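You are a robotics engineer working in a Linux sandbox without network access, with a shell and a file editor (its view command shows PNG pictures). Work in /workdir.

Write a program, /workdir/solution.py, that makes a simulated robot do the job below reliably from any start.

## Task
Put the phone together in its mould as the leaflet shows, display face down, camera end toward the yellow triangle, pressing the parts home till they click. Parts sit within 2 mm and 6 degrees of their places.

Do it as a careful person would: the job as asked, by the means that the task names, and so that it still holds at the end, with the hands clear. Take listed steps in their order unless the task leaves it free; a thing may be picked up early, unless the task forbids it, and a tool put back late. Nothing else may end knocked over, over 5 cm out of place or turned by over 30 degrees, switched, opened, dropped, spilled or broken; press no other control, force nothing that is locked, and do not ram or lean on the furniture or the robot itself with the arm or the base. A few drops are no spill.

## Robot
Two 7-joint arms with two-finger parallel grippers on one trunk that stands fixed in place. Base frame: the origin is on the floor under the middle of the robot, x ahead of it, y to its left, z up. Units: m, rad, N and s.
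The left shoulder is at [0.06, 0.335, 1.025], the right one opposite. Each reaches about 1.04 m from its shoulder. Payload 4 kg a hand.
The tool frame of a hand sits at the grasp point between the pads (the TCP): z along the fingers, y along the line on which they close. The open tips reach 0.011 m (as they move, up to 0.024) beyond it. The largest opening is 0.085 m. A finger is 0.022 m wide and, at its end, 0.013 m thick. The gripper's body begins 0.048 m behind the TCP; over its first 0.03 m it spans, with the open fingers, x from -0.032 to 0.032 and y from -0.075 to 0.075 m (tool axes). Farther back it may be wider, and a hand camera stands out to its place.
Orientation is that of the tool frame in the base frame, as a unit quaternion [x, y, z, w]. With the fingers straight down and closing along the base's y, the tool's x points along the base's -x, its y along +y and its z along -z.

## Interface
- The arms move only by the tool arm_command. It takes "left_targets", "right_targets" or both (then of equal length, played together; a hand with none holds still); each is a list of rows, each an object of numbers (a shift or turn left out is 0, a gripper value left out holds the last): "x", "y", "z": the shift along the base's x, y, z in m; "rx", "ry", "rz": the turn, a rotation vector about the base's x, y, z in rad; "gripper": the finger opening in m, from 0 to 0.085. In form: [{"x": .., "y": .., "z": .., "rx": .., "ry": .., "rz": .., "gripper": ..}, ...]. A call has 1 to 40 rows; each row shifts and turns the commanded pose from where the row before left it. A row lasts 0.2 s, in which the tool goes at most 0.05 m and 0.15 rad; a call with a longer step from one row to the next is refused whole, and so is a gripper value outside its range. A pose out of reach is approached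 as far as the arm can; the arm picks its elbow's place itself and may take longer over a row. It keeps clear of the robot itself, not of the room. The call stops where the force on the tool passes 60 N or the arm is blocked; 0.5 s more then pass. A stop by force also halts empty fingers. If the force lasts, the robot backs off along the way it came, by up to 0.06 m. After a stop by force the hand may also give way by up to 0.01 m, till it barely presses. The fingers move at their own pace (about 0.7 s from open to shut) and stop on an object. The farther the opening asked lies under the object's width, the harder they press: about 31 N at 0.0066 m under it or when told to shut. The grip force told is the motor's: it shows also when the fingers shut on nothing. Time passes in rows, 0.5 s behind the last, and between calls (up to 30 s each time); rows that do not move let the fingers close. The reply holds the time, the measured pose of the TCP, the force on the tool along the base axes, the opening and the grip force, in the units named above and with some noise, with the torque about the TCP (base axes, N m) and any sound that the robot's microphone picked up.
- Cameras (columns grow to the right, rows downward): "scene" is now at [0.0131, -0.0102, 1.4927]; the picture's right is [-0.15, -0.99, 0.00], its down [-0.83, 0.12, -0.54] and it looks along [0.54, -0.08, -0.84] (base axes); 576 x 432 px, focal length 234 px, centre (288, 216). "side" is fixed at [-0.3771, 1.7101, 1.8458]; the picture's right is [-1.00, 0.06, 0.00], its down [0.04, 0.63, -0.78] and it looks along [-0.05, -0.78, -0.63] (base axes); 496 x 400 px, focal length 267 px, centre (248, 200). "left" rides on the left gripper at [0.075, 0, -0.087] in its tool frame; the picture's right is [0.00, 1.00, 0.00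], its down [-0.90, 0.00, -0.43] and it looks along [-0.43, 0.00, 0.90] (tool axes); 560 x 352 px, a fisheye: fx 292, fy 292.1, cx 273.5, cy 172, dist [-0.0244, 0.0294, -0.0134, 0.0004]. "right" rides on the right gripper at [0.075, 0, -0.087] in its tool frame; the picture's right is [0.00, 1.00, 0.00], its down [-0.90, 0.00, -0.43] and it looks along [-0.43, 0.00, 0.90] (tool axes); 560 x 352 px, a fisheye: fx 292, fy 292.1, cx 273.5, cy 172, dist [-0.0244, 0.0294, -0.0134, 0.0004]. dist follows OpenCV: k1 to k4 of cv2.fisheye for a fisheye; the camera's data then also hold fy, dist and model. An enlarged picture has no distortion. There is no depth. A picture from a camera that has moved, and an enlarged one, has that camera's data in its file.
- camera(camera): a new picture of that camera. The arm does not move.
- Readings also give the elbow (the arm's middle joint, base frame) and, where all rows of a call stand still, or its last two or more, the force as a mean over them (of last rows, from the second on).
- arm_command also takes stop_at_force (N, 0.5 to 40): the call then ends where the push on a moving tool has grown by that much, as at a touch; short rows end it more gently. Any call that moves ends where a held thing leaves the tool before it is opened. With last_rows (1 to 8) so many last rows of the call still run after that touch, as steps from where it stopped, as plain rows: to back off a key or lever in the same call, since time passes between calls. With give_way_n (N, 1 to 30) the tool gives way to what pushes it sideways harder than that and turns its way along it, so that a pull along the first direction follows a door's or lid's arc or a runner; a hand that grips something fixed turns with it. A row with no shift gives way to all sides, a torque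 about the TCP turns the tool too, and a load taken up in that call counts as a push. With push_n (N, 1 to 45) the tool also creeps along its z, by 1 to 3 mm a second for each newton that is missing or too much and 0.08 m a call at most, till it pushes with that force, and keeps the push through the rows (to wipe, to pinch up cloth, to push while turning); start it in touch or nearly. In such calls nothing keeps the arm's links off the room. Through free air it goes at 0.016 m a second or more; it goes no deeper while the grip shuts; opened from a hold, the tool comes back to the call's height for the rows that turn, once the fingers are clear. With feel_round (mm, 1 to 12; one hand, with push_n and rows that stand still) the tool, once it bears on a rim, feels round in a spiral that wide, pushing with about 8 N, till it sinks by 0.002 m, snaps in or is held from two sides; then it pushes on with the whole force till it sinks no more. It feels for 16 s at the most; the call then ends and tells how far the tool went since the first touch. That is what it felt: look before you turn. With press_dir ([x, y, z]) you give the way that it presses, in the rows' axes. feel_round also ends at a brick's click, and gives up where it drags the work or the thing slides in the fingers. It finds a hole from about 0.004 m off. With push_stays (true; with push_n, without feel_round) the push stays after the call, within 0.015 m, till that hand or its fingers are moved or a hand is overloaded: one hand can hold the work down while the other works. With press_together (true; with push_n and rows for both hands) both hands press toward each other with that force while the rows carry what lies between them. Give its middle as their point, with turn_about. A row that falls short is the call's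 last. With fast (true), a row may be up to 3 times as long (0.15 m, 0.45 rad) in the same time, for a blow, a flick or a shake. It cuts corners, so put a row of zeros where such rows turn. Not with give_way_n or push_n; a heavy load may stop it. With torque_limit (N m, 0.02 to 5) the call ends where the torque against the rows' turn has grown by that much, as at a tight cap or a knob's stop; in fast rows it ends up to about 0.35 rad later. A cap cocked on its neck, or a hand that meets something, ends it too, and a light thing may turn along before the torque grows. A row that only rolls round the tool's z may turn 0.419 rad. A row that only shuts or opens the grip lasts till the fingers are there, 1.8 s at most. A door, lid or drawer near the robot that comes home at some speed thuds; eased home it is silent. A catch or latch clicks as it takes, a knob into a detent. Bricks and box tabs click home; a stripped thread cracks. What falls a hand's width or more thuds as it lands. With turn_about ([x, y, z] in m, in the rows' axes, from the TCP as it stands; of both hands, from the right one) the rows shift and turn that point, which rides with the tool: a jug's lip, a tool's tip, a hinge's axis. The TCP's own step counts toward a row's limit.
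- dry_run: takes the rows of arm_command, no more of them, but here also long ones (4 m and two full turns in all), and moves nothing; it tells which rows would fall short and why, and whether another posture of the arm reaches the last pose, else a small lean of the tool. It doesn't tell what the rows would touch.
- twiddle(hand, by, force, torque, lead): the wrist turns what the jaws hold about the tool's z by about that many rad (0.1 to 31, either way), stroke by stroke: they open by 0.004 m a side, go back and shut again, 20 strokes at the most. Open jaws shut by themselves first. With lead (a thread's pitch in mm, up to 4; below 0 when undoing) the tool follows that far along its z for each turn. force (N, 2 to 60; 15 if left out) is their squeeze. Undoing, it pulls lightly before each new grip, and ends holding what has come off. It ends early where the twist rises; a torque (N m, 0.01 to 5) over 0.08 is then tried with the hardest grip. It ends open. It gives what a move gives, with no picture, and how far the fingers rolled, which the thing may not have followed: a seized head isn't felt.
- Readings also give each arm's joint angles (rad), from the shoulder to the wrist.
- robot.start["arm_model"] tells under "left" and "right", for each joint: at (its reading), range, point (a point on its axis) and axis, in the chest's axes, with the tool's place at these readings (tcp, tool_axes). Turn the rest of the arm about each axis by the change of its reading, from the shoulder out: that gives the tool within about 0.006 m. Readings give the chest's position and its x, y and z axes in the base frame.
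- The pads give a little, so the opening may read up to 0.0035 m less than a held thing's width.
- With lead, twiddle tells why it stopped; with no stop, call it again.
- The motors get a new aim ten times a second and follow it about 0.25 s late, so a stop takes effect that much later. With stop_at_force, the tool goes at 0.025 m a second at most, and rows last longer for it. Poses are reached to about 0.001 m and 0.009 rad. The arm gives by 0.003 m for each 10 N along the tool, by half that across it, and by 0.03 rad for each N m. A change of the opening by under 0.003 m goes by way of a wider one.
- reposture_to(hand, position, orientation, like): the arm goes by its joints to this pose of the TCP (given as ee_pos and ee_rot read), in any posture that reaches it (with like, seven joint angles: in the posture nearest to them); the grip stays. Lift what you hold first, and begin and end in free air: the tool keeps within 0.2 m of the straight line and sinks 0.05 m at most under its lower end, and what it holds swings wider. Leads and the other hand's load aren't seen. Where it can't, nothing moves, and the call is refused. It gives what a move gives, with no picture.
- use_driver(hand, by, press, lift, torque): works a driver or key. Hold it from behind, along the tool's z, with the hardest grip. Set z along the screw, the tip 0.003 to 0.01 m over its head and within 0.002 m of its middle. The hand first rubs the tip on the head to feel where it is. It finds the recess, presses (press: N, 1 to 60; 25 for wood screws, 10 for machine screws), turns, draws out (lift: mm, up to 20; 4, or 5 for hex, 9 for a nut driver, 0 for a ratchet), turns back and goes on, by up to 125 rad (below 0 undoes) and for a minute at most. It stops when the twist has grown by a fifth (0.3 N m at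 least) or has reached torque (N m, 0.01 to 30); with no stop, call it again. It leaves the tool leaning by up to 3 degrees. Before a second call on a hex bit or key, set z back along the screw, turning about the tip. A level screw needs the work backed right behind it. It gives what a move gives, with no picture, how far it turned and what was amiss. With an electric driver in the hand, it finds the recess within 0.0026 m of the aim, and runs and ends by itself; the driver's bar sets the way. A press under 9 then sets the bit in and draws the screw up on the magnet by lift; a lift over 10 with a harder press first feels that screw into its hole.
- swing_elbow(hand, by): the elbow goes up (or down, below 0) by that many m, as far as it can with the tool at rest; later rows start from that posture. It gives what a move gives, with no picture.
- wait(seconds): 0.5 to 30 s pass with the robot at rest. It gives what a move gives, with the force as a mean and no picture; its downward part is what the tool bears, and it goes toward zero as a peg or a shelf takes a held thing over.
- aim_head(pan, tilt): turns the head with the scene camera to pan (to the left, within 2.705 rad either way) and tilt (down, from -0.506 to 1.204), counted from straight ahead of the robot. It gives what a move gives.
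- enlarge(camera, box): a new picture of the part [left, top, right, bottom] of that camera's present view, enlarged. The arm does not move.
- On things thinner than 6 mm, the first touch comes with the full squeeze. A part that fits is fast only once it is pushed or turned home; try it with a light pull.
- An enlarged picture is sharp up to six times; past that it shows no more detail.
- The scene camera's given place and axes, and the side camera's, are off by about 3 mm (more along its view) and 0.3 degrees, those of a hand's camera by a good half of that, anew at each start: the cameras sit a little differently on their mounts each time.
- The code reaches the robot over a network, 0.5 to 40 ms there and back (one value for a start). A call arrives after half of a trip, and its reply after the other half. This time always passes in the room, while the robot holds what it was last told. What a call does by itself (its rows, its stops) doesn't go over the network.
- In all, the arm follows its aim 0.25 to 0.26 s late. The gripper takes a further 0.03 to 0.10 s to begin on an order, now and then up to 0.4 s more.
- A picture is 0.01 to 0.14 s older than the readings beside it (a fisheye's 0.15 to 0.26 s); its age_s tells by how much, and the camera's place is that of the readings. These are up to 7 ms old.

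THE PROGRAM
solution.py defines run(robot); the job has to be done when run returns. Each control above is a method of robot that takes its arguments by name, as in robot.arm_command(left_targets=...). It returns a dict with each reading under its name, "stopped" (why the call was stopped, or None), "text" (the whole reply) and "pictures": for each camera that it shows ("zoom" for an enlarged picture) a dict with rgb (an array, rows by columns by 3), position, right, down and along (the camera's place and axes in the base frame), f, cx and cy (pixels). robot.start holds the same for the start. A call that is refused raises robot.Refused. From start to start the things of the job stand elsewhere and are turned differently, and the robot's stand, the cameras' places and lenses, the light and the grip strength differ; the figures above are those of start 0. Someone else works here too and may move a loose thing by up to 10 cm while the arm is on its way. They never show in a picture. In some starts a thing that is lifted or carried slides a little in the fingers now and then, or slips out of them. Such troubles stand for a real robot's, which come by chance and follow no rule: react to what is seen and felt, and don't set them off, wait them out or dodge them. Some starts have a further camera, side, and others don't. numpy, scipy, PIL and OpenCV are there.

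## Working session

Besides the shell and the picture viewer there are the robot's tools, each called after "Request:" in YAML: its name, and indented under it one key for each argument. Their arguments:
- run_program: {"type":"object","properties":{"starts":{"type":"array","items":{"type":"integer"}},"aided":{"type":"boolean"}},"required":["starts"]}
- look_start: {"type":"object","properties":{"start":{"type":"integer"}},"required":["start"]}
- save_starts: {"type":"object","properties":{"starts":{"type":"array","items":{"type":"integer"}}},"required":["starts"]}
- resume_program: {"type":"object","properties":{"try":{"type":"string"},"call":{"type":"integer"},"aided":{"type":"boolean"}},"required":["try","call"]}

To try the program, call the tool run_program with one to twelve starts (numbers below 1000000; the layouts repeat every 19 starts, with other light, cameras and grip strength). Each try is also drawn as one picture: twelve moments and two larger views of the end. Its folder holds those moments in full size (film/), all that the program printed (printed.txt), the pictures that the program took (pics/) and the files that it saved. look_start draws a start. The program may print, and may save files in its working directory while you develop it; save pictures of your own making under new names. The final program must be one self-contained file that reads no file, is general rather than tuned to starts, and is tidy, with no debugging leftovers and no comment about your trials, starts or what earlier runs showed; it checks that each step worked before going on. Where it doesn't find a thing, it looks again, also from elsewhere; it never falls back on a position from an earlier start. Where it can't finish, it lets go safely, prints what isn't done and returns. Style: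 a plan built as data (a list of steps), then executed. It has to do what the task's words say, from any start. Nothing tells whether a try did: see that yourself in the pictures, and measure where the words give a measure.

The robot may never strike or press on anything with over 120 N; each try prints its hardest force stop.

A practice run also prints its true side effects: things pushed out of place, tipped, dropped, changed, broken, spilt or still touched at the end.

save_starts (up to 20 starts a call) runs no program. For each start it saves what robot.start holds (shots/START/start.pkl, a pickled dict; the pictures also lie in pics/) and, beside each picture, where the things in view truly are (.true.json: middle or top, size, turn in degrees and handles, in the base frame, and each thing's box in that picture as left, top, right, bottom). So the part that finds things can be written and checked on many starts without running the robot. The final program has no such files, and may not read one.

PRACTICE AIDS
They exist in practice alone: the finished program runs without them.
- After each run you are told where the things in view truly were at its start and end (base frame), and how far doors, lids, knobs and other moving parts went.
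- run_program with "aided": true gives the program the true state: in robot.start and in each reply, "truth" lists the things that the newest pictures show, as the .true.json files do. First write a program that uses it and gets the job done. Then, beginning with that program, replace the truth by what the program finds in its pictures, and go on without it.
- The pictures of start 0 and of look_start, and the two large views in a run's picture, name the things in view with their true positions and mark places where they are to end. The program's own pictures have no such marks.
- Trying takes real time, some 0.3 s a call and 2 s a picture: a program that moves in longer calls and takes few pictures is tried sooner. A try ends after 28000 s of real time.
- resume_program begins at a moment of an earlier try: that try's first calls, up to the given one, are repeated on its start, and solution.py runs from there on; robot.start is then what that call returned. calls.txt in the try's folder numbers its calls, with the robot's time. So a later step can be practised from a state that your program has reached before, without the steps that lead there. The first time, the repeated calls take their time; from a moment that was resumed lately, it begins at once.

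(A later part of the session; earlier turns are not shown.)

Request:
run_program:
  starts: [32,33,35,36,37,31]

```text
start 32: the program ran to its end; ended at 1160 s after 1026 calls; force stops 0; side effects: none; picture: runs/051_start32/film.png
truly, at the start (base frame, m): cleaned display middle [0.417, 0.144, 0.754], turned -101.0 degrees; earpiece middle [0.363, -0.265, 0.755], turned -93.0 degrees; selfie camera middle [0.411, -0.267, 0.755], turned -93.0 degrees; vibration motor middle [0.459, -0.27, 0.755], turned -93.0 degrees; middle frame middle [0.401, 0.056, 0.755], turned -100.0 degrees; main board middle [0.525, 0.124, 0.754], turned -101.0 degrees; board cover middle [0.509, 0.035, 0.754], turned -101.0 degrees; small battery middle [0.598, 0.11, 0.755], turned -100.0 degrees; link cable middle [0.582, 0.022, 0.755], turned -100.0 degrees; phone back middle [0.411, -0.177, 0.756], turned -93.0 degrees; charging board middle [0.531, -0.17, 0.755], turned -93.0 degrees; main camera middle [0.529, -0.228, 0.755], turned -93.0 degrees; wide camera middle [0.526, -0.286, 0.755], turned -93.0 degrees; loudspeaker middle [0.595, -0.172, 0.755], turned -93.0 degrees; port cover middle [0.593, -0.23, 0.755], turned -93.0 degrees; lens cover middle [0.59, -0.288, 0.754], turned -93.0 degrees
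truly, at the end (base frame, m): cleaned display middle [0.455, -0.065, 0.759], turned -90.0 degrees; earpiece middle [0.511, -0.065, 0.764], turned -90.0 degrees; selfie camera middle [0.511, -0.079, 0.764], turned -90.0 degrees; vibration motor middle [0.411, -0.087, 0.764], turned -87.0 degrees; middle frame middle [0.455, -0.065, 0.762], turned -90.0 degrees; main board middle [0.491, -0.065, 0.763], turned -90.0 degrees; board cover middle [0.495, -0.08, 0.766], turned -90.0 degrees; small battery middle [0.447, -0.065, 0.764], turned -90.0 degrees; link cable middle [0.447, -0.075, 0.765], turned -90.0 degrees; phone back middle [0.455, -0.065, 0.765], turned -90.0 degrees; charging board middle [0.404, -0.072, 0.764], turned -91.0 degrees; main camera middle [0.493, -0.046, 0.765], turned -90.0 degrees; wide camera middle [0.493, -0.06, 0.765], turned -90.0 degrees; loudspeaker middle [0.404, -0.053, 0.764], turned -90.0 degrees; port cover middle [0.4, -0.072, 0.765], turned -90.0 degrees; lens cover middle [0.493, -0.053, 0.77], turned -90.0 degrees
The phone is put together.
== done lens cover calls 55 real 105s

start 33: the program ran to its end; ended at 1106 s after 979 calls; force stops 0; side effects: none; picture: runs/051_start33/film.png
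truly, at the start (base frame, m): cleaned display middle [0.445, 0.245, 0.754], turned -91.0 degrees; earpiece middle [0.427, -0.151, 0.755], turned -91.0 degrees; selfie camera middle [0.475, -0.152, 0.755], turned -91.0 degrees; vibration motor middle [0.523, -0.152, 0.755], turned -91.0 degrees; middle frame middle [0.444, 0.155, 0.755], turned -91.0 degrees; main board middle [0.555, 0.244, 0.754], turned -91.0 degrees; board cover middle [0.554, 0.154, 0.754], turned -91.0 degrees; small battery middle [0.629, 0.244, 0.755], turned -91.0 degrees; link cable middle [0.628, 0.154, 0.755], turned -91.0 degrees; phone back middle [0.472, -0.062, 0.756], turned -91.0 degrees; charging board middle [0.592, -0.05, 0.755], turned -91.0 degrees; main camera middle [0.591, -0.108, 0.755], turned -91.0 degrees; wide camera middle [0.591, -0.166, 0.755], turned -91.0 degrees; loudspeaker middle [0.656, -0.05, 0.755], turned -91.0 degrees; port cover middle [0.655, -0.108, 0.755], turned -91.0 degrees; lens cover middle [0.655, -0.166, 0.754], turned -91.0 degrees
truly, at the end (base frame, m): cleaned display middle [0.505, 0.035, 0.759], turned -90.0 degrees; earpiece middle [0.561, 0.035, 0.764], turned -90.0 degrees; selfie camera middle [0.561, 0.021, 0.764], turned -90.0 degrees; vibration motor middle [0.461, 0.013, 0.764], turned -102.0 degrees; middle frame middle [0.505, 0.035, 0.762], turned -90.0 degrees; main board middle [0.542, 0.035, 0.763], turned -90.0 degrees; board cover middle [0.545, 0.02, 0.766], turned -90.0 degrees; small battery middle [0.497, 0.035, 0.764], turned -90.0 degrees; link cable middle [0.497, 0.024, 0.765], turned -90.0 degrees; phone back middle [0.505, 0.035, 0.765], turned -90.0 degrees; charging board middle [0.455, 0.027, 0.764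], turned -90.0 degrees; main camera middle [0.543, 0.053, 0.765], turned -90.0 degrees; wide camera middle [0.544, 0.039, 0.765], turned -90.0 degrees; loudspeaker middle [0.455, 0.047, 0.764], turned -89.0 degrees; port cover middle [0.45, 0.027, 0.765], turned -90.0 degrees; lens cover middle [0.544, 0.047, 0.77], turned -90.0 degrees
The phone is put together.
== done lens cover calls 49 real 98s

start 35: the program ran to its end; ended at 777 s after 548 calls; force stops 0; side effects: none; picture: runs/051_start35/film.png
truly, at the start (base frame, m): cleaned display middle [0.524, 0.241, 0.754], turned -89.0 degrees; earpiece middle [0.474, -0.151, 0.755], turned -92.0 degrees; selfie camera middle [0.522, -0.153, 0.755], turned -92.0 degrees; vibration motor middle [0.57, -0.155, 0.755], turned -92.0 degrees; middle frame middle [0.525, 0.151, 0.755], turned -89.0 degrees; main board middle [0.634, 0.243, 0.754], turned -89.0 degrees; board cover middle [0.635, 0.153, 0.754], turned -89.0 degrees; small battery middle [0.708, 0.244, 0.755], turned -89.0 degrees; link cable middle [0.709, 0.154, 0.755], turned -89.0 degrees; phone back middle [0.522, -0.063, 0.756], turned -92.0 degrees; charging board middle [0.642, -0.055, 0.755], turned -92.0 degrees; main camera middle [0.64, -0.113, 0.755], turned -92.0 degrees; wide camera middle [0.638, -0.171, 0.755], turned -92.0 degrees; loudspeaker middle [0.706, -0.058, 0.755], turned -92.0 degrees; port cover middle [0.704, -0.116, 0.755], turned -92.0 degrees; lens cover middle [0.702, -0.173, 0.754], turned -92.0 degrees
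truly, at the end (base frame, m): cleaned display middle [0.555, 0.034, 0.759], turned -90.0 degrees; earpiece middle [0.474, -0.151, 0.755], turned -92.0 degrees; selfie camera middle [0.522, -0.153, 0.755], turned -92.0 degrees; vibration motor middle [0.57, -0.155, 0.755], turned -92.0 degrees; middle frame middle [0.537, 0.101, 0.749], turned -92.0 degrees; main board middle [0.634, 0.243, 0.754], turned -89.0 degrees; board cover middle [0.635, 0.153, 0.754], turned -89.0 degrees; small battery middle [0.708, 0.244, 0.755], turned -89.0 degrees; link cable middle [0.709, 0.154, 0.755], turned -89.0 degrees; phone back middle [0.522, -0.063, 0.756], turned -92.0 degrees; charging board middle [0.642, -0.055, 0.755], turned -92.0 degrees; main camera middle [0.64, -0.113, 0.755], turned -92.0 degrees; wide camera middle [0.638, -0.171, 0.755], turned -92.0 degrees; loudspeaker middle [0.706, -0.058, 0.755], turned -92.0 degrees; port cover middle [0.704, -0.116, 0.755], turned -92.0 degrees; lens cover middle [0.702, -0.173, 0.754], turned -92.0 degrees
middle frame: it slipped out of the fingers
middle frame: the fingers did not close on it
middle frame: the fingers did not close on it
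middle frame: the fingers did not close on it
middle frame: the fingers did not close on it
middle frame: the fingers did not close on it
middle frame: the fingers did not close on it
middle frame: the fingers did not close on it
middle frame: the fingers did not close on it
middle frame: the fingers did not close on it
middle frame: the fingers did not close on it
middle frame: the fingers did not close on it
Stopped: the middle frame could not be put in.
Not put in: middle frame, selfie camera, earpiece, main board, wide camera, main camera, board cover, vibration motor, charging board, loudspeaker, po
== done middle frame calls 362 real 945s

start 36: the program ran to its end; ended at 1484 s after 1297 calls; force stops 0; side effects: none; picture: runs/051_start36/film.png
truly, at the start (base frame, m): cleaned display middle [0.375, 0.304, 0.754], turned -91.0 degrees; earpiece middle [0.362, -0.12, 0.755], turned -93.0 degrees; selfie camera middle [0.41, -0.123, 0.755], turned -93.0 degrees; vibration motor middle [0.458, -0.125, 0.755], turned -93.0 degrees; middle frame middle [0.374, 0.214, 0.755], turned -91.0 degrees; main board middle [0.485, 0.302, 0.754], turned -91.0 degrees; board cover middle [0.484, 0.213, 0.754], turned -91.0 degrees; small battery middle [0.559, 0.301, 0.755], turned -91.0 degrees; link cable middle [0.558, 0.211, 0.755], turned -91.0 degrees; phone back middle [0.41, -0.033, 0.756], turned -93.0 degrees; charging board middle [0.53, -0.025, 0.755], turned -93.0 degrees; main camera middle [0.527, -0.083, 0.755], turned -93.0 degrees; wide camera middle [0.525, -0.141, 0.755], turned -93.0 degrees; loudspeaker middle [0.594, -0.028, 0.755], turned -93.0 degrees; port cover middle [0.591, -0.086, 0.755], turned -93.0 degrees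; lens cover middle [0.589, -0.144, 0.754], turned -93.0 degrees
truly, at the end (base frame, m): cleaned display middle [0.455, 0.085, 0.759], turned -90.0 degrees; earpiece middle [0.511, 0.086, 0.764], turned -90.0 degrees; selfie camera middle [0.511, 0.071, 0.764], turned -90.0 degrees; vibration motor middle [0.411, 0.063, 0.764], turned -82.0 degrees; middle frame middle [0.455, 0.085, 0.762], turned -90.0 degrees; main board middle [0.491, 0.086, 0.763], turned -90.0 degrees; board cover middle [0.495, 0.071, 0.765], turned -91.0 degrees; small battery middle [0.448, 0.085, 0.764], turned -90.0 degrees; link cable middle [0.447, 0.076, 0.765], turned -90.0 degrees; phone back middle [0.455, 0.085, 0.765], turned -90.0 degrees; charging board middle [0.405, 0.078, 0.764], turned -92.0 degrees; main camera middle [0.493, 0.104, 0.765], turned -90.0 degrees; wide camera middle [0.493, 0.091, 0.765], turned -90.0 degrees; loudspeaker middle [0.405, 0.097, 0.764], turned -90.0 degrees; port cover middle [0.401, 0.078, 0.765], turned -90.0 degrees; lens cover middle [0.494, 0.098, 0.77], turned -90.0 degrees
back: its edges do not fit the pictures
The phone is put together.
== done lens cover calls 68 real 120s

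start 37: the program ran to its end; ended at 1261 s after 1002 calls; force stops 0; side effects: none; picture: runs/051_start37/film.png
truly, at the start (base frame, m): cleaned display middle [0.448, 0.241, 0.754], turned -99.0 degrees; earpiece middle [0.41, -0.18, 0.755], turned -86.0 degrees; selfie camera middle [0.457, -0.177, 0.755], turned -86.0 degrees; vibration motor middle [0.505, -0.174, 0.755], turned -86.0 degrees; middle frame middle [0.434, 0.153, 0.755], turned -99.0 degrees; main board middle [0.557, 0.224, 0.754], turned -99.0 degrees; board cover middle [0.543, 0.135, 0.754], turned -99.0 degrees; small battery middle [0.63, 0.213, 0.755], turned -99.0 degrees; link cable middle [0.616, 0.124, 0.755], turned -99.0 degrees; phone back middle [0.448, -0.087, 0.756], turned -86.0 degrees; charging board middle [0.567, -0.066, 0.755], turned -86.0 degrees; main camera middle [0.57, -0.124, 0.755], turned -86.0 degrees; wide camera middle [0.574, -0.182, 0.755], turned -86.0 degrees; loudspeaker middle [0.63, -0.062, 0.755], turned -86.0 degrees; port cover middle [0.634, -0.12, 0.755], turned -86.0 degrees; lens cover middle [0.638, -0.178, 0.754], turned -86.0 degrees
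truly, at the end (base frame, m): cleaned display middle [0.505, 0.035, 0.759], turned -90.0 degrees; earpiece middle [0.561, 0.035, 0.764], turned -90.0 degrees; selfie camera middle [0.562, 0.021, 0.764], turned -90.0 degrees; vibration motor middle [0.461, 0.013, 0.764], turned -91.0 degrees; middle frame middle [0.505, 0.035, 0.762], turned -90.0 degrees; main board middle [0.542, 0.035, 0.763], turned -90.0 degrees; board cover middle [0.546, 0.02, 0.766], turned -90.0 degrees; small battery middle [0.498, 0.08, 0.76], turned -126.0 degrees; link cable middle [0.616, 0.124, 0.755], turned -99.0 degrees; phone back middle [0.448, -0.087, 0.756], turned -86.0 degrees; charging board middle [0.455, 0.028, 0.764], turned -89.0 degrees; main camera middle [0.544, 0.054, 0.765], turned -90.0 degrees; wide camera middle [0.544, 0.04, 0.765], turned -89.0 degrees; loudspeaker middle [0.455, 0.047, 0.764], turned -90.0 degrees; port cover middle [0.451, 0.028, 0.765], turned -88.0 degrees; lens cover middle [0.638, -0.178, 0.754], turned -86.0 degrees
battery: its edges do not fit the pictures
battery: it is not where it was seen
battery: its edges do not fit the pictures
battery: it is not where it was seen
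battery: its edges do not fit the pictures
battery: the views of it do not agree
battery: its edges do not fit the pictures
battery: its edges do not fit the pictures
battery: its edges do not fit the pictures
battery: its edges do not fit the pictures
battery: its edges do not fit the pictures
battery: its edges do not fit the pictures
Stopped: the battery was not found.
Not put in: battery, link cable, back, lens cover
== done battery calls 237 real 653s

start 31: the program ran to its end; ended at 1256 s after 1094 calls; force stops 0; side effects: none; picture: runs/051_start31/film.png
truly, at the start (base frame, m): cleaned display middle [0.542, 0.128, 0.754], turned -86.0 degrees; earpiece middle [0.535, -0.267, 0.755], turned -85.0 degrees; selfie camera middle [0.583, -0.263, 0.755], turned -85.0 degrees; middle frame middle [0.549, 0.038, 0.755], turned -86.0 degrees; main board middle [0.652, 0.136, 0.754], turned -86.0 degrees; board cover middle [0.658, 0.046, 0.754], turned -86.0 degrees; small battery middle [0.726, 0.141, 0.755], turned -86.0 degrees; link cable middle [0.732, 0.051, 0.755], turned -86.0 degrees; phone back middle [0.571, -0.173, 0.756], turned -85.0 degrees; charging board middle [0.689, -0.15, 0.755], turned -85.0 degrees; main camera middle [0.694, -0.207, 0.755], turned -85.0 degrees; lens cover middle [0.763, -0.259, 0.754], turned -85.0 degrees; spacer sleeve middle [0.515, 0.24, 0.762], turned -90.0 degrees; spacer sleeve middle [0.591, 0.24, 0.762], turned -90.0 degrees; large parts board middle [0.623, 0.089, 0.748], turned -86.0 degrees; press lid middle [0.682, -0.54, 0.792], turned to -0.0 degrees (shut 0.0, open 105.0)
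truly, at the end (base frame, m): cleaned display middle [0.605, -0.065, 0.759], turned -90.0 degrees; earpiece middle [0.66, -0.065, 0.764], turned -90.0 degrees; selfie camera middle [0.661, -0.079, 0.764], turned -90.0 degrees; middle frame middle [0.605, -0.065, 0.762], turned -90.0 degrees; main board middle [0.641, -0.065, 0.763], turned -90.0 degrees; board cover middle [0.645, -0.08, 0.766], turned -91.0 degrees; small battery middle [0.597, -0.065, 0.764], turned -90.0 degrees; link cable middle [0.597, -0.075, 0.765], turned -90.0 degrees; phone back middle [0.605, -0.065, 0.765], turned -90.0 degrees; main camera middle [0.643, -0.046, 0.765], turned -90.0 degrees; lens cover middle [0.643, -0.053, 0.77], turned -91.0 degrees; clamp bar middle [0.551, 0.358, 0.758], turned -90.0 degrees; clamp bar middle [0.551, 0.302, 0.758], turned -90.0 degrees; spacer sleeve middle [0.515, 0.24, 0.762], turned -90.0 degrees; spacer sleeve middle [0.591, 0.24, 0.762], turned -90.0 degrees; clamp parts board middle [0.635, 0.3, 0.748], turned -90.0 degrees
truly, parts that move: press lid turns from 0 (shut) to 105 (open) degrees: -0 at the start, -0 to -0 on the way, -0 at the end
The phone is put together.
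== done lens cover calls 69 real 142s
```

```bash
cd /workdir; grep -n "== 1 middle" runs/051_start35/log.txt; awk '/== 1 middle/{p=1} p' runs/051_start35/log.txt | grep -v "score\|^    ov" | cut -c1-230 | head -90
```

```text
183:== 1 middle frame (call 184)
== 1 middle frame (call 184)
      tri z -4.5 gap 0.2
  [192] find(8): FOUND roll 0.0 spin 0.0 [-115.9   -29.58   -5.  ] [ 0.   -0.    0.87]
  [192] ways(0): WAYS 4.2 b5.0 x [ 0  0 -2 60  0  5] tilt 0.00 | 3.0 b5.0 x [-0.  0. -2. 60.  0.  5.] tilt 0.00 | 3.0 b5.0 x [-0. -3. -2. 60.  0.  5.] tilt 0.00
  [196] settle(1): 0.0 miss [-0.39  0.32 -0.2 ] [-4. -0.  4.] tips [-115.57  -29.19   -4.8 ] w=67.7 gf=0.0 F=[-0.7  0.3  0.1]
  [197] grip(1): tips [-115.48  -29.19   -6.62] w=59.9 gf=20.7 F=[ 0.5  0.5 -0.3]
    route [-116.62  -28.82] [] [0.13 0.16]
  [202] arm_command ['stopped in row 5 (left hand): the held thing left the tool; the commanded pose is now the measured one']
middle frame: it slipped out of the fingers
    likeliest [(0.76, (-63, -18)), (0.73, (-63, -18)), (0.71, (-61, -18)), (0.68, (-63, -18)), (0.58, (-63, -18))] 2s
      tri z 1.0 gap 2.1
      tri z 2.8 gap 1.0
  [223] find(18): FOUND roll 0.0 spin 0.0 [-62.59 -18.76  -2.93] [ -0.48 -18.52  -2.53]
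  [223] ways(0): WAYS -1.8 b0.0 x [ 0  0 -2 60  0  5] tilt 0.32 | -3.0 b0.0 x [ 0. -0. -2. 60.  0.  5.] tilt 0.32 | -3.0 b0.0 x [ -0.16   0.   -11.54  57.21   0.     5.  ] tilt 0.00
  [223] make_room(0): MAKE ROOM False
  [227] settle(1): 0.0 miss [-0.34 -0.19 -0.32] [ 2. -1.  1.] tips [-62.58 -18.42   8.67] w=65.3 gf=0.1 F=[-0.2  0.2  0.2]
  [228] grip(1): tips [-62.87 -18.56   6.67] w=56.4 gf=0.1 F=[-0.2 -0.2  0.5]
  [229] grip(1): tips [-63.2  -18.94   7.77] w=61.0 gf=0.1 F=[-0.2 -0.6 -0.9]
middle frame: the fingers did not close on it
    likeliest [(0.77, (-62, -18)), (0.74, (-62, -18)), (0.72, (-62, -18)), (0.69, (-62, -18)), (0.58, (-62, -18))] 2s
      tri z 0.4 gap 2.3
      tri z 2.8 gap 0.5
  [251] find(19): FOUND roll 0.0 spin 0.0 [-62.92 -18.81  -3.31] [ -0.48 -18.28  -2.66]
  [251] ways(0): WAYS -2.6 b0.0 x [ 0  0 -2 60  0  5] tilt 0.32 | -3.0 b0.0 x [ -0.16   0.   -11.42  57.29   0.     5.  ] tilt 0.00 | -3.0 b0.0 x [ -0.16  -3.   -11.42  57.29   0.     5.  ] tilt 0.00
  [251] make_room(0): MAKE ROOM False
  [256] settle(2): 0.0 miss [ 0.36 -0.13  0.18] [-4.  0. -2.] tips [-62.83 -19.19   7.98] w=65.2 gf=0.0 F=[-0.6  0.5 -0.8]
  [257] grip(1): tips [-62.66 -19.12   6.43] w=56.2 gf=0.1 F=[ 0.4 -0.6 -0.3]
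  [258] grip(1): tips [-63.31 -19.09   8.43] w=65.0 gf=0.1 F=[ 0.1 -0.6  0.1]
  [262] settle(4): 0.0 miss [-0.43 -0.2   0.17] [-2.  1.  2.] tips [-62.88 -18.4    7.94] w=65.0 gf=0.2 F=[1.  0.6 0. ]
  [263] grip(1): tips [-62.4  -18.33   6.53] w=56.7 gf=0.3 F=[-0.2  0.3  1.9]
  [264] grip(1): tips [-62.97 -18.9    8.29] w=65.6 gf=0.1 F=[-0.2 -1.2  0.1]
  [264] settle(0): 0.0 miss [ 0.07 -0.23 -0.02] [-4.  1.  2.] tips [-62.97 -18.9    8.29] w=65.6 gf=0.1 F=[-0.2 -1.2  0.1]
  [265] grip(1): tips [-62.37 -18.79   6.45] w=56.3 gf=0.1 F=[0.  0.3 1.2]
  [266] grip(1): tips [-62.75 -18.81   7.63] w=61.7 gf=0.1 F=[ 0.2  0.1 -0.2]
middle frame: the fingers did not close on it
    likeliest [(0.77, (-62, -18)), (0.74, (-62, -18)), (0.72, (-62, -18)), (0.69, (-62, -18)), (0.58, (-62, -18))] 2s
      tri z -0.9 gap 0.5
      tri z 1.6 gap 1.0
  [287] find(18): FOUND roll 0.0 spin 0.0 [-63.33 -18.9   -2.92] [ -0.71 -18.3   -3.19]
  [287] ways(0): WAYS -3.0 b0.0 x [ -0.16   0.   -11.45  57.29   0.     5.  ] tilt 0.00 | -3.0 b0.0 x [ -0.16  -3.   -11.44  57.29   0.     5.  ] tilt 0.00 | -3.0 b0.0 x [ -0.15   3.   -11.46  57.29   0.     5.  ] tilt 0.00
  [287] make_room(0): MAKE ROOM False
  [296] settle(6): 0.0 miss [ 0.03 -0.27 -0.08] [-2.  0.  1.] tips [-63.76 -18.92   2.41] w=62.1 gf=0.1 F=[0.3 0.1 2.5]
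  [297] grip(1): tips [-63.82 -19.26  -0.75] w=53.3 gf=0.3 F=[ 0.1 -0.5 -0.1]
  [298] grip(1): tips [-63.82 -18.92   2.13] w=62.2 gf=0.6 F=[-0.4  0.1  0.5]
  [298] settle(0): 0.0 miss [ 0.03 -0.34  0.22] [0. 0. 1.] tips [-63.82 -18.92   2.13] w=62.2 gf=0.6 F=[-0.4  0.1  0.5]
  [299] grip(1): tips [-63.78 -19.02   0.45] w=53.8 gf=0.5 F=[-0.2 -1.  -0.1]
  [300] grip(1): tips [-64.08 -18.82   1.03] w=59.7 gf=0.0 F=[0.4 0.6 1.3]
middle frame: the fingers did not close on it
    likeliest [(0.81, (-65, -20)), (0.77, (-67, -20)), (0.75, (-67, -20)), (0.73, (-65, -20)), (0.61, (-67, -20))] 3s
      tri z -10.9 gap 1.1
      tri z -8.9 gap 0.8
  [321] find(18): FOUND roll 0.0 spin 0.0 [-66.04 -18.14  -9.74] [-0.28 -4.64 -2.2 ]
  [321] ways(0): WAYS -3.4 b0.0 x [-0.04  6.   -4.48 59.89  0.    5.  ] tilt 0.00 | -3.4 b0.0 x [-0.04 -9.   -4.43 59.89  0.    5.  ] tilt 0.00 | -3.4 b0.0 x [-0.04  9.   -4.49 59.89  0.    5.  ] tilt 0.00
  [321] make_room(0): MAKE ROOM False
  [326] settle(2): 0.0 miss [0.28 0.02 0.23] [0. 0. 2.] tips [-65.83 -12.42   2.31] w=65.2 gf=0.3 F=[-0.3  0.3  0.8]
  [327] grip(1): tips [-65.83 -12.42   0.33] w=56.6 gf=0.1 F=[0.8 0.8 0.3]
  [328] grip(1): tips [-66.09 -12.29   1.24] w=61.4 gf=0.0 F=[-0.1  0.4  1.8]
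middle frame: the fingers did not close on it
    likeliest [(0.81, (-66, -20)), (0.77, (-66, -20)), (0.74, (-66, -20)), (0.73, (-66, -20)), (0.61, (-66, -20))] 2s
      tri z -11.1 gap 1.8
      tri z -9.2 gap 0.4
  [349] find(18): FOUND roll 0.0 spin 0.0 [-66.   -18.05  -9.96] [-0.12 -4.5  -2.25]
  [349] ways(0): WAYS -3.7 b0.0 x [-0.04 -9.   -4.35 59.89  0.    5.  ] tilt 0.00 | -3.8 b0.0 x [ -0.04 -12.    -4.35  59.89   0.     5.  ] tilt 0.00 | -3.8 b0.0 x [ -0.04 -15.    -4.35  59.89   0.     5.  ] tilt 0.00
  [349] make_room(0): MAKE ROOM False
  [359] settle(7): 0.0 miss [ 0.24 -0.02 -0.27] [ 0.  2. -3.] tips [-66.41 -27.29   2.92] w=65.6 gf=0.4 F=[ 0.7  0.  -0.3]
  [360] grip(1): tips [-66.41 -27.24   0.93] w=56.6 gf=0.4 F=[-0.6  0.   0.2]
  [361] grip(1): tips [-66.47 -26.95   1.81] w=61.7 gf=0.1 F=[-0.3  0.   0.2]
middle frame: the fingers did not close on it
    likeliest [(0.81, (-65, -21)), (0.77, (-65, -21)), (0.74, (-65, -21)), (0.73, (-65, -21)), (0.61, (-65, -21))] 2s
      tri z -11.0 gap 1.2
      tri z -9.1 gap 0.4
  [382] find(18): FOUND roll 0.0 spin 0.0 [-65.99 -18.11  -9.7 ] [-0.21 -4.42 -2.28]
  [382] ways(0): WAYS -4.1 b0.0 x [-0.    0.   -2.   60.    0.72  5.  ] tilt 0.72 | -4.1 b0.0 x [-0.    0.   -2.   60.   -0.72  5.  ] tilt 0.73 | -4.1 b0.0 x [-0.04  0.   -4.33 59.9   0.72  5.  ] tilt 0.72
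  [382] make_room(0): MAKE ROOM False
  [387] settle(2): 0.0 miss [-0.43 -0.17  0.03] [-0.  6. -2.] tips [-66.35 -10.27   7.31] w=65.3 gf=0.1 F=[-0.5  0.2  0.7]
  [388] grip(1): tips [-66.15  -8.85   5.9 ] w=56.4 gf=0.2 F=[-0.4  0.6  1.2]
  [389] grip(1): tips [-66.19  -9.65   6.89] w=61.0 gf=0.1 F=[-0.2  0.   0.5]
middle frame: the fingers did not close on it
    likeliest [(0.81, (-65, -19)), (0.77, (-65, -19)), (0.74, (-65, -19)), (0.73, (-65, -19)), (0.61, (-65, -21))] 2s
      tri z -11.2 gap 1.3
      tri z -9.1 gap 0.4
  [410] find(18): FOUND roll 0.0 spin 0.0 [-65.9  -18.02  -9.78] [-0.22 -4.48 -2.18]
  [410] ways(0): WAYS -4.1 b0.0 x [ 0.    0.   -2.   60.   -0.72  5.  ] tilt 0.73 | -4.1 b0.0 x [-0.04  0.   -4.37 59.9  -0.72  5.  ] tilt 0.72 | -4.1 b0.0 x [-0.04 -3.   -4.36 59.9  -0.72  5.  ] tilt 0.72
  [410] make_room(0): MAKE ROOM False
  [416] settle(3): 0.0 miss [ 0.35  0.1  -0.04] [ 5.  2. -0.] tips [-66.56 -25.74   7.36] w=65.2 gf=0.1 F=[ 0.1 -0.4  0.4]
  [417] grip(1): tips [-66.38 -27.24   5.67] w=56.4 gf=0.2 F=[-0.8 -0.4 -0.2]
  [418] grip(1): tips [-66.39 -26.53   6.67] w=61.1 gf=0.1 F=[0.  0.6 0.6]
middle frame: the fingers did not close on it
    likeliest [(0.81, (-65, -21)), (0.77, (-65, -21)), (0.74, (-65, -21)), (0.72, (-65, -21)), (0.61, (-65, -21))] 2s
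      tri z -10.7 gap 1.4
```

View /workdir/runs/051_start35/film.png

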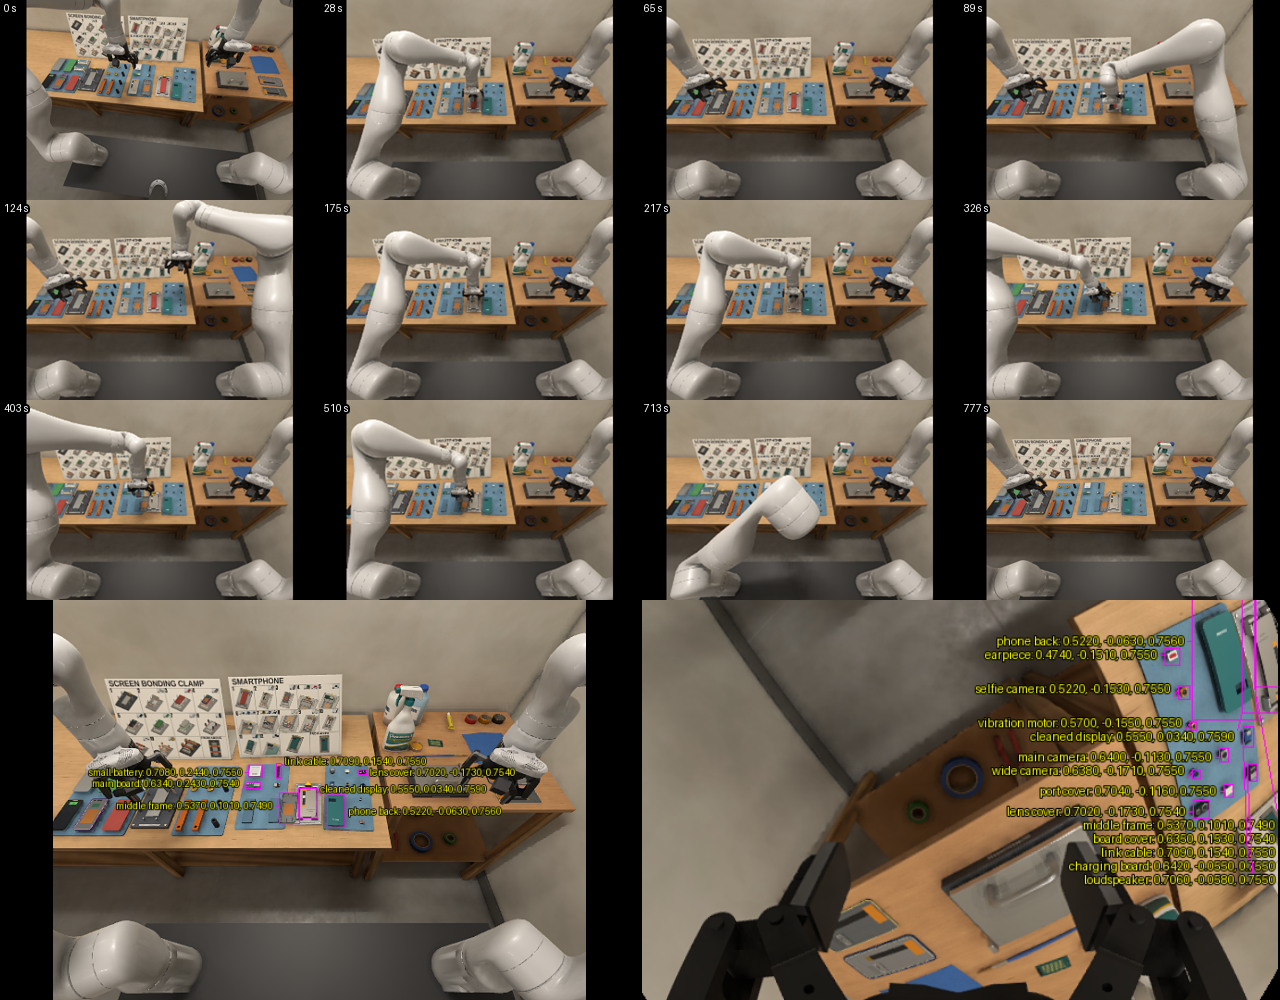

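View /workdir/runs/051_start37/film.png

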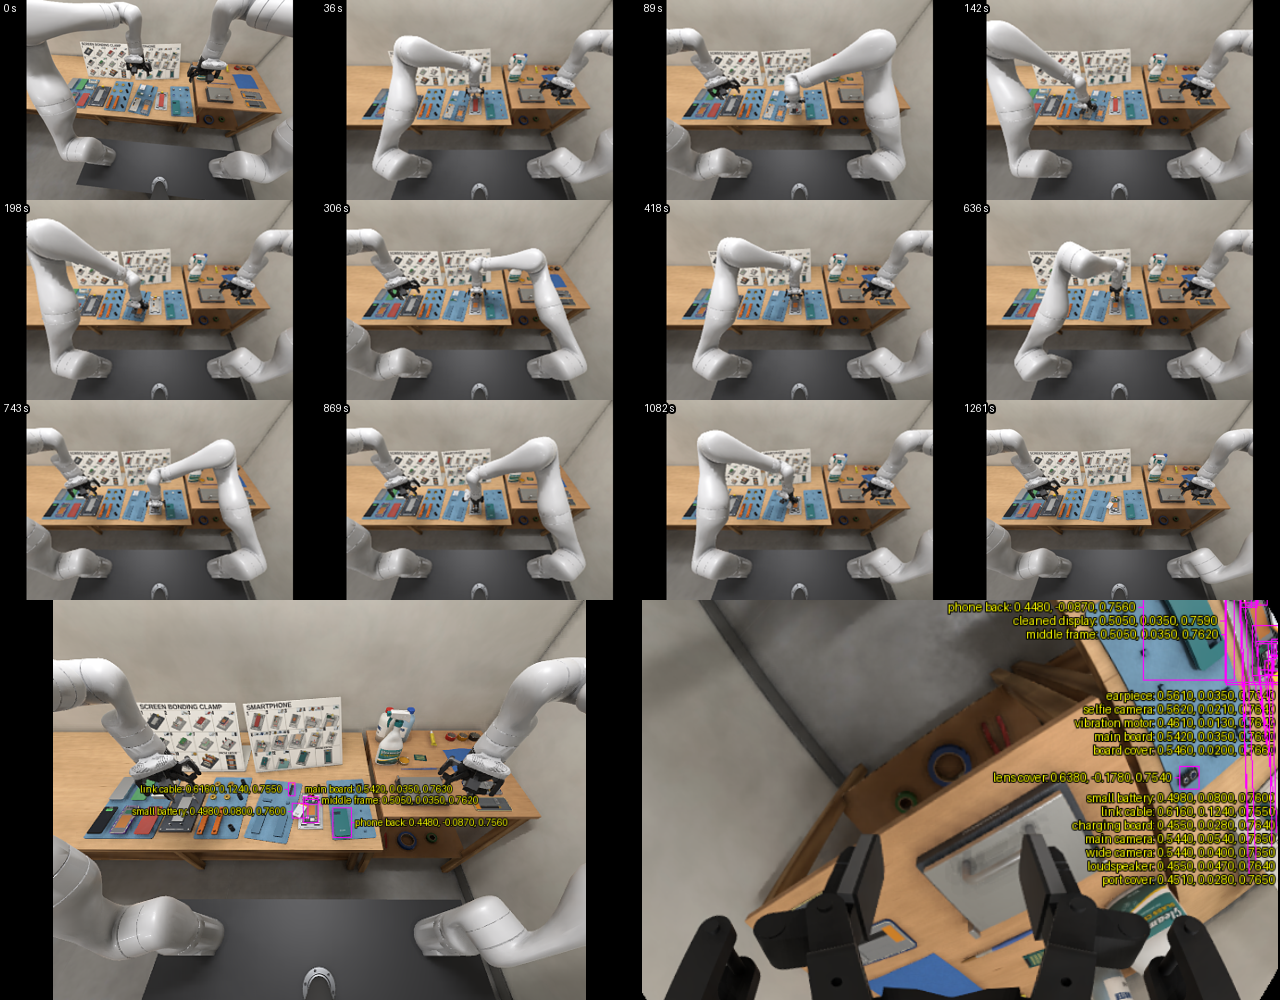

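```bash
cd /workdir; awk '/== 12 battery/{p=1} p' runs/051_start37/log.txt | cut -c1-200 | head -110; ls runs/051_start37/v08*.png | head -30
```

```text
== 12 battery (call 763)
    ov238 locate battery s=0.68 at [-176.89  125.39   -5.  ] deg [ 0.    0.   -9.17] moved [0.45 0.25 0.  ]
      score 0.89
    ov239 locate battery s=0.85 at [-177.59  125.62   -5.  ] deg [ 0.    0.   -9.35] moved [-0.19 -0.07 -0.  ]
      score 0.81
      tri z -5.8 gap 0.6
    ov240 locate battery s=0.93 at [-177.49  126.26   -5.82] deg [ 0.    0.   -9.27] moved [ 0.03  0.19 -0.  ]
      score 0.82
    ov241 inspect battery s=0.82 at [-177.69  125.51   -4.85] deg [ 0.    0.   -9.22] moved [-0.04 -0.58  0.97]
    ov242 inspect battery s=0.85 at [-177.59  125.62   -5.  ] deg [ 0.    0.   -9.35] moved [ 0.08  0.04 -0.  ]
  [772] find(9): FOUND roll 0.0 spin 0.0 [-177.59  125.62   -5.  ] [ 0.    0.   -9.35]
  [772] ways(0): WAYS 4.2 b3.6 x [ 0.   0.   0.8 44.   0.   5. ] tilt 0.00 | 3.0 b6.4 x [ 0.  0. -2. 44.  0.  5.] tilt 0.00 | 3.0 b6.4 y [ 0.  0. -2. 60.  0.  5.] tilt 0.00
  [777] settle(2): 0.0 miss [0.14 0.15 0.36] [4. 2. 1.] tips [-177.44  125.48   -3.21] w=52.0 gf=0.0 F=[ 0.5  0.1 -0.2]
  [778] grip(1): tips [-177.53  125.48   -4.43] w=44.2 gf=10.0 F=[ 0.4 -0.2  0.7]
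    ov243 in_hand battery s=0.71 at [-177.35  125.85   24.7 ] deg [-0.03 -0.32 -9.39] moved [ 0.15  0.07 -0.  ]
    route [-177.35  125.85] [[-135.   38.]] [ 0.2  -6.51]
  [784] arm_command ['stopped in row 6 (left hand): the held thing left the tool; the commanded pose is now the measured one']
battery: it slipped out of the fingers
    likeliest [(0.72, (-47, 0)), (0.65, (-46, -1)), (0.65, (-47, 0)), (0.61, (-47, 0)), (0.56, (-46, -1))] 1s
    ov244 locate battery s=0.38 at [-47.67  -2.18  -5.  ] deg [  0.     0.   -29.28] moved [-0.03 -0.25 -0.  ]
      score 0.71
    ov245 locate battery s=0.15 at [-56.22 -17.48  -5.  ] deg [  0.    -0.   150.78] moved [ 0.   -0.03  0.  ]
      score 0.22
    ov246 locate battery s=0.31 at [-42.4   -1.07  -5.  ] deg [  0.    -0.   -21.63] moved [-0.06 -0.27 -0.  ]
      score 0.62
    ov247 locate battery s=0.22 at [-50.74 -18.24  -5.  ] deg [  0.   -0.  149.9] moved [ 0.39 -0.02 -0.  ]
      score 0.27
      tri z 4.9 gap 0.6
    ov248 locate battery s=0.45 at [-47.15  -6.2    4.86] deg [  0.     0.   -30.09] moved [-0.35  0.05  0.  ]
      score 0.64
    ov249 locate battery s=0.11 at [-48.1  -22.08   4.86] deg [  0.    -0.   167.51] moved [-0.03 -0.14  0.  ]
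      score 0.19
    ov250 locate battery s=0.36 at [-45.58  -7.6    4.86] deg [  0.    -0.   -21.83] moved [0.22 0.05 0.  ]
      score 0.61
    ov251 locate battery s=0.10 at [-54.35 -22.84   4.86] deg [ -0.    -0.   156.22] moved [-0.21  0.1  -0.  ]
      score 0.21
      tri z 6.8 gap 1.8
    ov252 locate battery s=0.38 at [-47.03  -8.56   6.77] deg [  0.    -0.   -21.82] moved [ 0.01 -0.26  0.  ]
      score 0.60
    ov253 locate main board s=0.18 at [-47.98 -15.4    6.77] deg [  -0.     -0.   -105.24] moved [ 0.52 -0.08 -0.  ]
      score 0.10
    ov254 locate link cable s=0.11 at [-47.98  -2.06   6.77] deg [  0.     0.   -91.38] moved [-0.09 -0.34 -0.  ]
      score 0.37
    ov255 inspect battery s=0.25 at [-46.13  -8.61   6.37] deg [  0.    -0.   -21.81] moved [ 0.01 -0.07 -0.4 ]
    ov256 inspect battery s=0.30 at [-45.82  -8.88   6.21] deg [  0.45  -3.62 -24.36] moved [-0.   -0.19 -0.16]
battery: its edges do not fit the pictures
    ov257 locate battery s=0.14 at [ -2.57 -13.96  -5.  ] deg [0.   0.   5.06] moved [0.21 0.07 0.  ]
      score 0.42
    ov258 locate battery s=0.38 at [-0.73  1.19 -5.  ] deg [  -0.      0.   -179.86] moved [-0.01  0.8  -0.  ]
      score 0.32
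battery: it is not where it was seen
    likeliest [(0.71, (-46, -1)), (0.65, (-46, -1)), (0.65, (-47, 0)), (0.63, (-123, 2)), (0.61, (-47, 0))] 4s
    ov259 locate battery s=0.40 at [-47.48  -2.52  -5.  ] deg [ -0.    -0.   -29.95] moved [-0.5  -0.03  0.  ]
      score 0.71
    ov260 locate battery s=0.15 at [-56.27 -17.47  -5.  ] deg [  0.   -0.  151.2] moved [ 0.45 -0.42  0.  ]
      score 0.23
    ov261 locate battery s=0.29 at [-42.07  -0.93  -5.  ] deg [  0.   -0.  -21.6] moved [-0.12 -0.18 -0.  ]
      score 0.61
    ov262 locate battery s=0.42 at [-47.43 -12.25  -5.  ] deg [  0.    0.  150.1] moved [ 0.38  0.17 -0.  ]
      score 0.26
      tri z 5.1 gap 0.1
    ov263 locate battery s=0.45 at [-47.29  -6.45   5.1 ] deg [  0.     0.   -30.02] moved [-0.24 -0.12  0.  ]
      score 0.64
    ov264 locate battery s=0.09 at [-50.26 -21.59   5.1 ] deg [  0.    -0.   166.74] moved [-0.03  0.04 -0.  ]
      score 0.19
    ov265 locate battery s=0.33 at [-46.91  -7.08   5.1 ] deg [  0.     0.   -21.83] moved [ 0.19 -0.04  0.  ]
      score 0.60
    ov266 locate battery s=0.10 at [-52.98 -23.43   5.1 ] deg [  0.    -0.   157.14] moved [-0.05  0.36 -0.  ]
      score 0.21
      tri z 5.4 gap 0.7
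    ov267 locate battery s=0.34 at [-46.91  -7.34   5.43] deg [  0.    -0.   -21.82] moved [ 0.11 -0.06  0.  ]
      score 0.61
    ov268 locate main board s=0.11 at [-51.67  -2.48   5.43] deg [   0.     -0.   -143.35] moved [-0.4  -0.01  0.  ]
      score 0.10
    ov269 locate link cable s=0.11 at [-47.34  -0.47   5.43] deg [  0.     0.   -93.75] moved [ 0.02 -0.22 -0.  ]
      score 0.35
    ov270 inspect battery s=0.23 at [-46.86  -7.47   5.56] deg [  0.    -0.   -21.91] moved [ 0.2  -0.16  0.13]
    ov271 inspect battery s=0.28 at [-45.9   -7.72   4.46] deg [  2.04  -5.09 -25.07] moved [ 0.19 -0.02  0.03]
battery: its edges do not fit the pictures
    ov272 locate battery s=0.00 at [-141.43  -15.15   -5.  ] deg [  0.    -0.   100.47] moved [0. 0. 0.]
      score 0.41
    ov273 locate battery s=0.00 at [-141.34    2.16   -5.  ] deg [  0.     0.   -79.73] moved [ 0.31 -0.   -0.  ]
      score 0.13
    ov274 locate battery s=0.05 at [-158.72  -33.95   -5.  ] deg [  0.    -0.   108.79] moved [-0.47  0.05  0.  ]
      score 0.25
    ov275 locate battery s=0.01 at [-123.94    2.95   -5.  ] deg [  0.     0.   -71.64] moved [-0.54  0.01  0.  ]
      score 0.32
battery: it is not where it was seen
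    likeliest [] 0s
    likeliest [(0.57, (-53, -4)), (0.51, (-50, -5)), (0.5, (-51, -4)), (0.48, (-51, -4)), (0.47, (-51, -5))] 1s
    ov276 locate battery s=0.39 at [-47.51  -1.9   -5.  ] deg [ -0.    -0.   -29.03] moved [-0.03  0.08  0.  ]
      score 0.71
    ov277 locate battery s=0.14 at [-56.2  -17.45  -5.  ] deg [  0.    -0.   150.75] moved [-0.01 -0.07 -0.  ]
      score 0.23
    ov278 locate battery s=0.31 at [-42.4   -0.92  -5.  ] deg [ -0.    0.  -21.6] moved [-0.15 -0.46 -0.  ]
      score 0.61
    ov279 locate battery s=0.08 at [-48.14 -19.28  -5.  ] deg [  0.    -0.   160.07] moved [-0.24 -0.09  0.  ]
      score 0.26
      tri z 5.3 gap 0.5
    ov280 locate battery s=0.44 at [-47.2   -6.49   5.29] deg [  0.     0.   -30.12] moved [-0.29  0.15 -0.  ]
      score 0.63
    ov281 locate battery s=0.11 at [-49.08 -21.86   5.29] deg [  0.    -0.   169.61] moved [ 0.05 -0.14  0.  ]
      score 0.19
    ov282 locate battery s=0.37 at [-45.3   -8.02   5.29] deg [  0.    -0.   -21.82] moved [0.17 0.04 0.  ]
      score 0.61
    ov283 locate battery s=0.11 at [-53.11 -23.65   5.29] deg [  0.    -0.   156.99] moved [ 0.09  0.2  -0.  ]
      score 0.20
      tri z 7.6 gap 2.0
    ov284 locate battery s=0.39 at [-47.16  -9.15   7.58] deg [  0.    -0.   -21.74] moved [0.11 0.05 0.  ]
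      score 0.60
runs/051_start37/v0802.png
runs/051_start37/v0806.png
runs/051_start37/v0809.png
runs/051_start37/v0812.png
runs/051_start37/v0816.png
runs/051_start37/v0820.png
runs/051_start37/v0824.png
runs/051_start37/v0827.png
runs/051_start37/v0831.png
runs/051_start37/v0835.png
runs/051_start37/v0838.png
runs/051_start37/v0842.png
runs/051_start37/v0846.png
runs/051_start37/v0850.png
runs/051_start37/v0853.png
runs/051_start37/v0856.png
runs/051_start37/v0860.png
runs/051_start37/v0864.png
runs/051_start37/v0868.png
runs/051_start37/v0871.png
runs/051_start37/v0875.png
runs/051_start37/v0879.png
runs/051_start37/v0882.png
runs/051_start37/v0885.png
runs/051_start37/v0888.png
runs/051_start37/v0891.png
runs/051_start37/v0894.png
runs/051_start37/v0897.png
```

```bash
cd /workdir; cat tmp/ov.py; cat tmp/show.sh; grep -n "ov[0-9]* \(inspect\)" runs/051_start35/log.txt | tail -22 | head -12 | cut -c1-160
```

```text
import sys,cv2,glob,numpy as np
d=glob.glob(f'/workdir/runs/{sys.argv[1].zfill(3)}*')[0]; ids=[]
for a in sys.argv[2:]:
    ids+=list(range(int(a.split('-')[0]),int(a.split('-')[-1])+1))
ims=[cv2.imread(f'{d}/ov{i:03d}.jpg') for i in ids]; ims=[i for i in ims if i is not None]
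n=min(4,len(ims))
while len(ims)%n: ims.append(ims[0]*0)
cv2.imwrite('/workdir/tmp/m.png',np.vstack([np.hstack(ims[i:i+n]) for i in range(0,len(ims),n)]))
awk "/== sabotage $2/{f=1} f{print} /^R $2/{if(f)exit}" /workdir/runs/$1/log.txt | grep -v "route" | sed 's/deg \[ *-\?0\. *-\?0\. /d[/; s/  */ /g; s/moved.*//; s/; the commanded.*//' | awk '/^ score/{printf " %s",$2; next} {printf "\n%s",$0}' | cut -c1-${3:-200}
227:    ov89 inspect middle frame s=0.21 at [-63.93 -19.07   1.92] deg [ 0.   -0.   -2.42] moved [-0.13  0.89 -0.86]
228:    ov90 inspect middle frame s=0.70 at [-62.59 -18.76  -2.93] deg [ -0.48 -18.52  -2.53] moved [-0.88  0.3  -1.45]
261:    ov102 inspect middle frame s=0.23 at [-64.48 -19.03   2.41] deg [ 0.   -0.   -2.44] moved [-0.39  0.74 -0.35]
262:    ov103 inspect middle frame s=0.66 at [-62.92 -18.81  -3.31] deg [ -0.48 -18.28  -2.66] moved [-0.98  0.17 -1.82]
301:    ov115 inspect middle frame s=0.18 at [-64.72 -20.16   2.21] deg [ 0.  -0.  -3.1] moved [-0.61  0.1   0.58]
302:    ov116 inspect middle frame s=0.69 at [-63.33 -18.9   -2.92] deg [ -0.71 -18.3   -3.19] moved [ 0.03  0.06 -0.57]
338:    ov128 inspect middle frame s=0.46 at [-65.7  -18.11 -10.77] deg [-0.   -0.   -2.23] moved [ 0.01  1.03 -1.88]
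339:    ov129 inspect middle frame s=0.64 at [-66.04 -18.14  -9.74] deg [-0.28 -4.64 -2.2 ] moved [ 0.09 -0.03  0.17]
372:    ov141 inspect middle frame s=0.41 at [-65.82 -18.   -10.29] deg [-0.   -0.   -2.22] moved [-0.01  0.85 -1.13]
373:    ov142 inspect middle frame s=0.70 at [-66.   -18.05  -9.96] deg [-0.12 -4.5  -2.25] moved [-0.18 -0.2  -0.19]
406:    ov154 inspect middle frame s=0.44 at [-65.74 -18.04 -10.71] deg [-0.   -0.   -2.26] moved [ 0.    0.92 -1.64]
407:    ov155 inspect middle frame s=0.68 at [-65.99 -18.11  -9.7 ] deg [-0.21 -4.42 -2.28] moved [ 0.19 -0.16  0.39]
```

```bash
cd /workdir; rm -f tmp/m.png; python3 - <<'EOF'
import cv2, numpy as np, glob
a=[f'runs/051_start37/v{n:04d}.png' for n in (802,806,809)]
import os
L=sorted(glob.glob('runs/051_start37/v07[89]*.png')); print(L)
b=sorted(glob.glob('runs/051_start35/v02[0-2]*.png')); print(b)
c=sorted(glob.glob('runs/051_start35/v03[0-2]*.png')); print(c)
ims=[cv2.imread(f)[::-1,::-1] for f in [L[-3],L[-2],L[-1],b[-2],b[-1],c[-1]]]
cv2.imwrite('tmp/m.png',np.vstack([np.hstack(ims[:3]),np.hstack(ims[3:])]))
EOF
```

```text
['runs/051_start37/v0782.png', 'runs/051_start37/v0791.png', 'runs/051_start37/v0794.png', 'runs/051_start37/v0798.png']
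['runs/051_start35/v0201.png', 'runs/051_start35/v0209.png', 'runs/051_start35/v0212.png', 'runs/051_start35/v0216.png', 'runs/051_start35/v0219.png', 'runs/051_start35/v0223.png']
['runs/051_start35/v0307.png', 'runs/051_start35/v0310.png', 'runs/051_start35/v0314.png', 'runs/051_start35/v0317.png', 'runs/051_start35/v0321.png']
```

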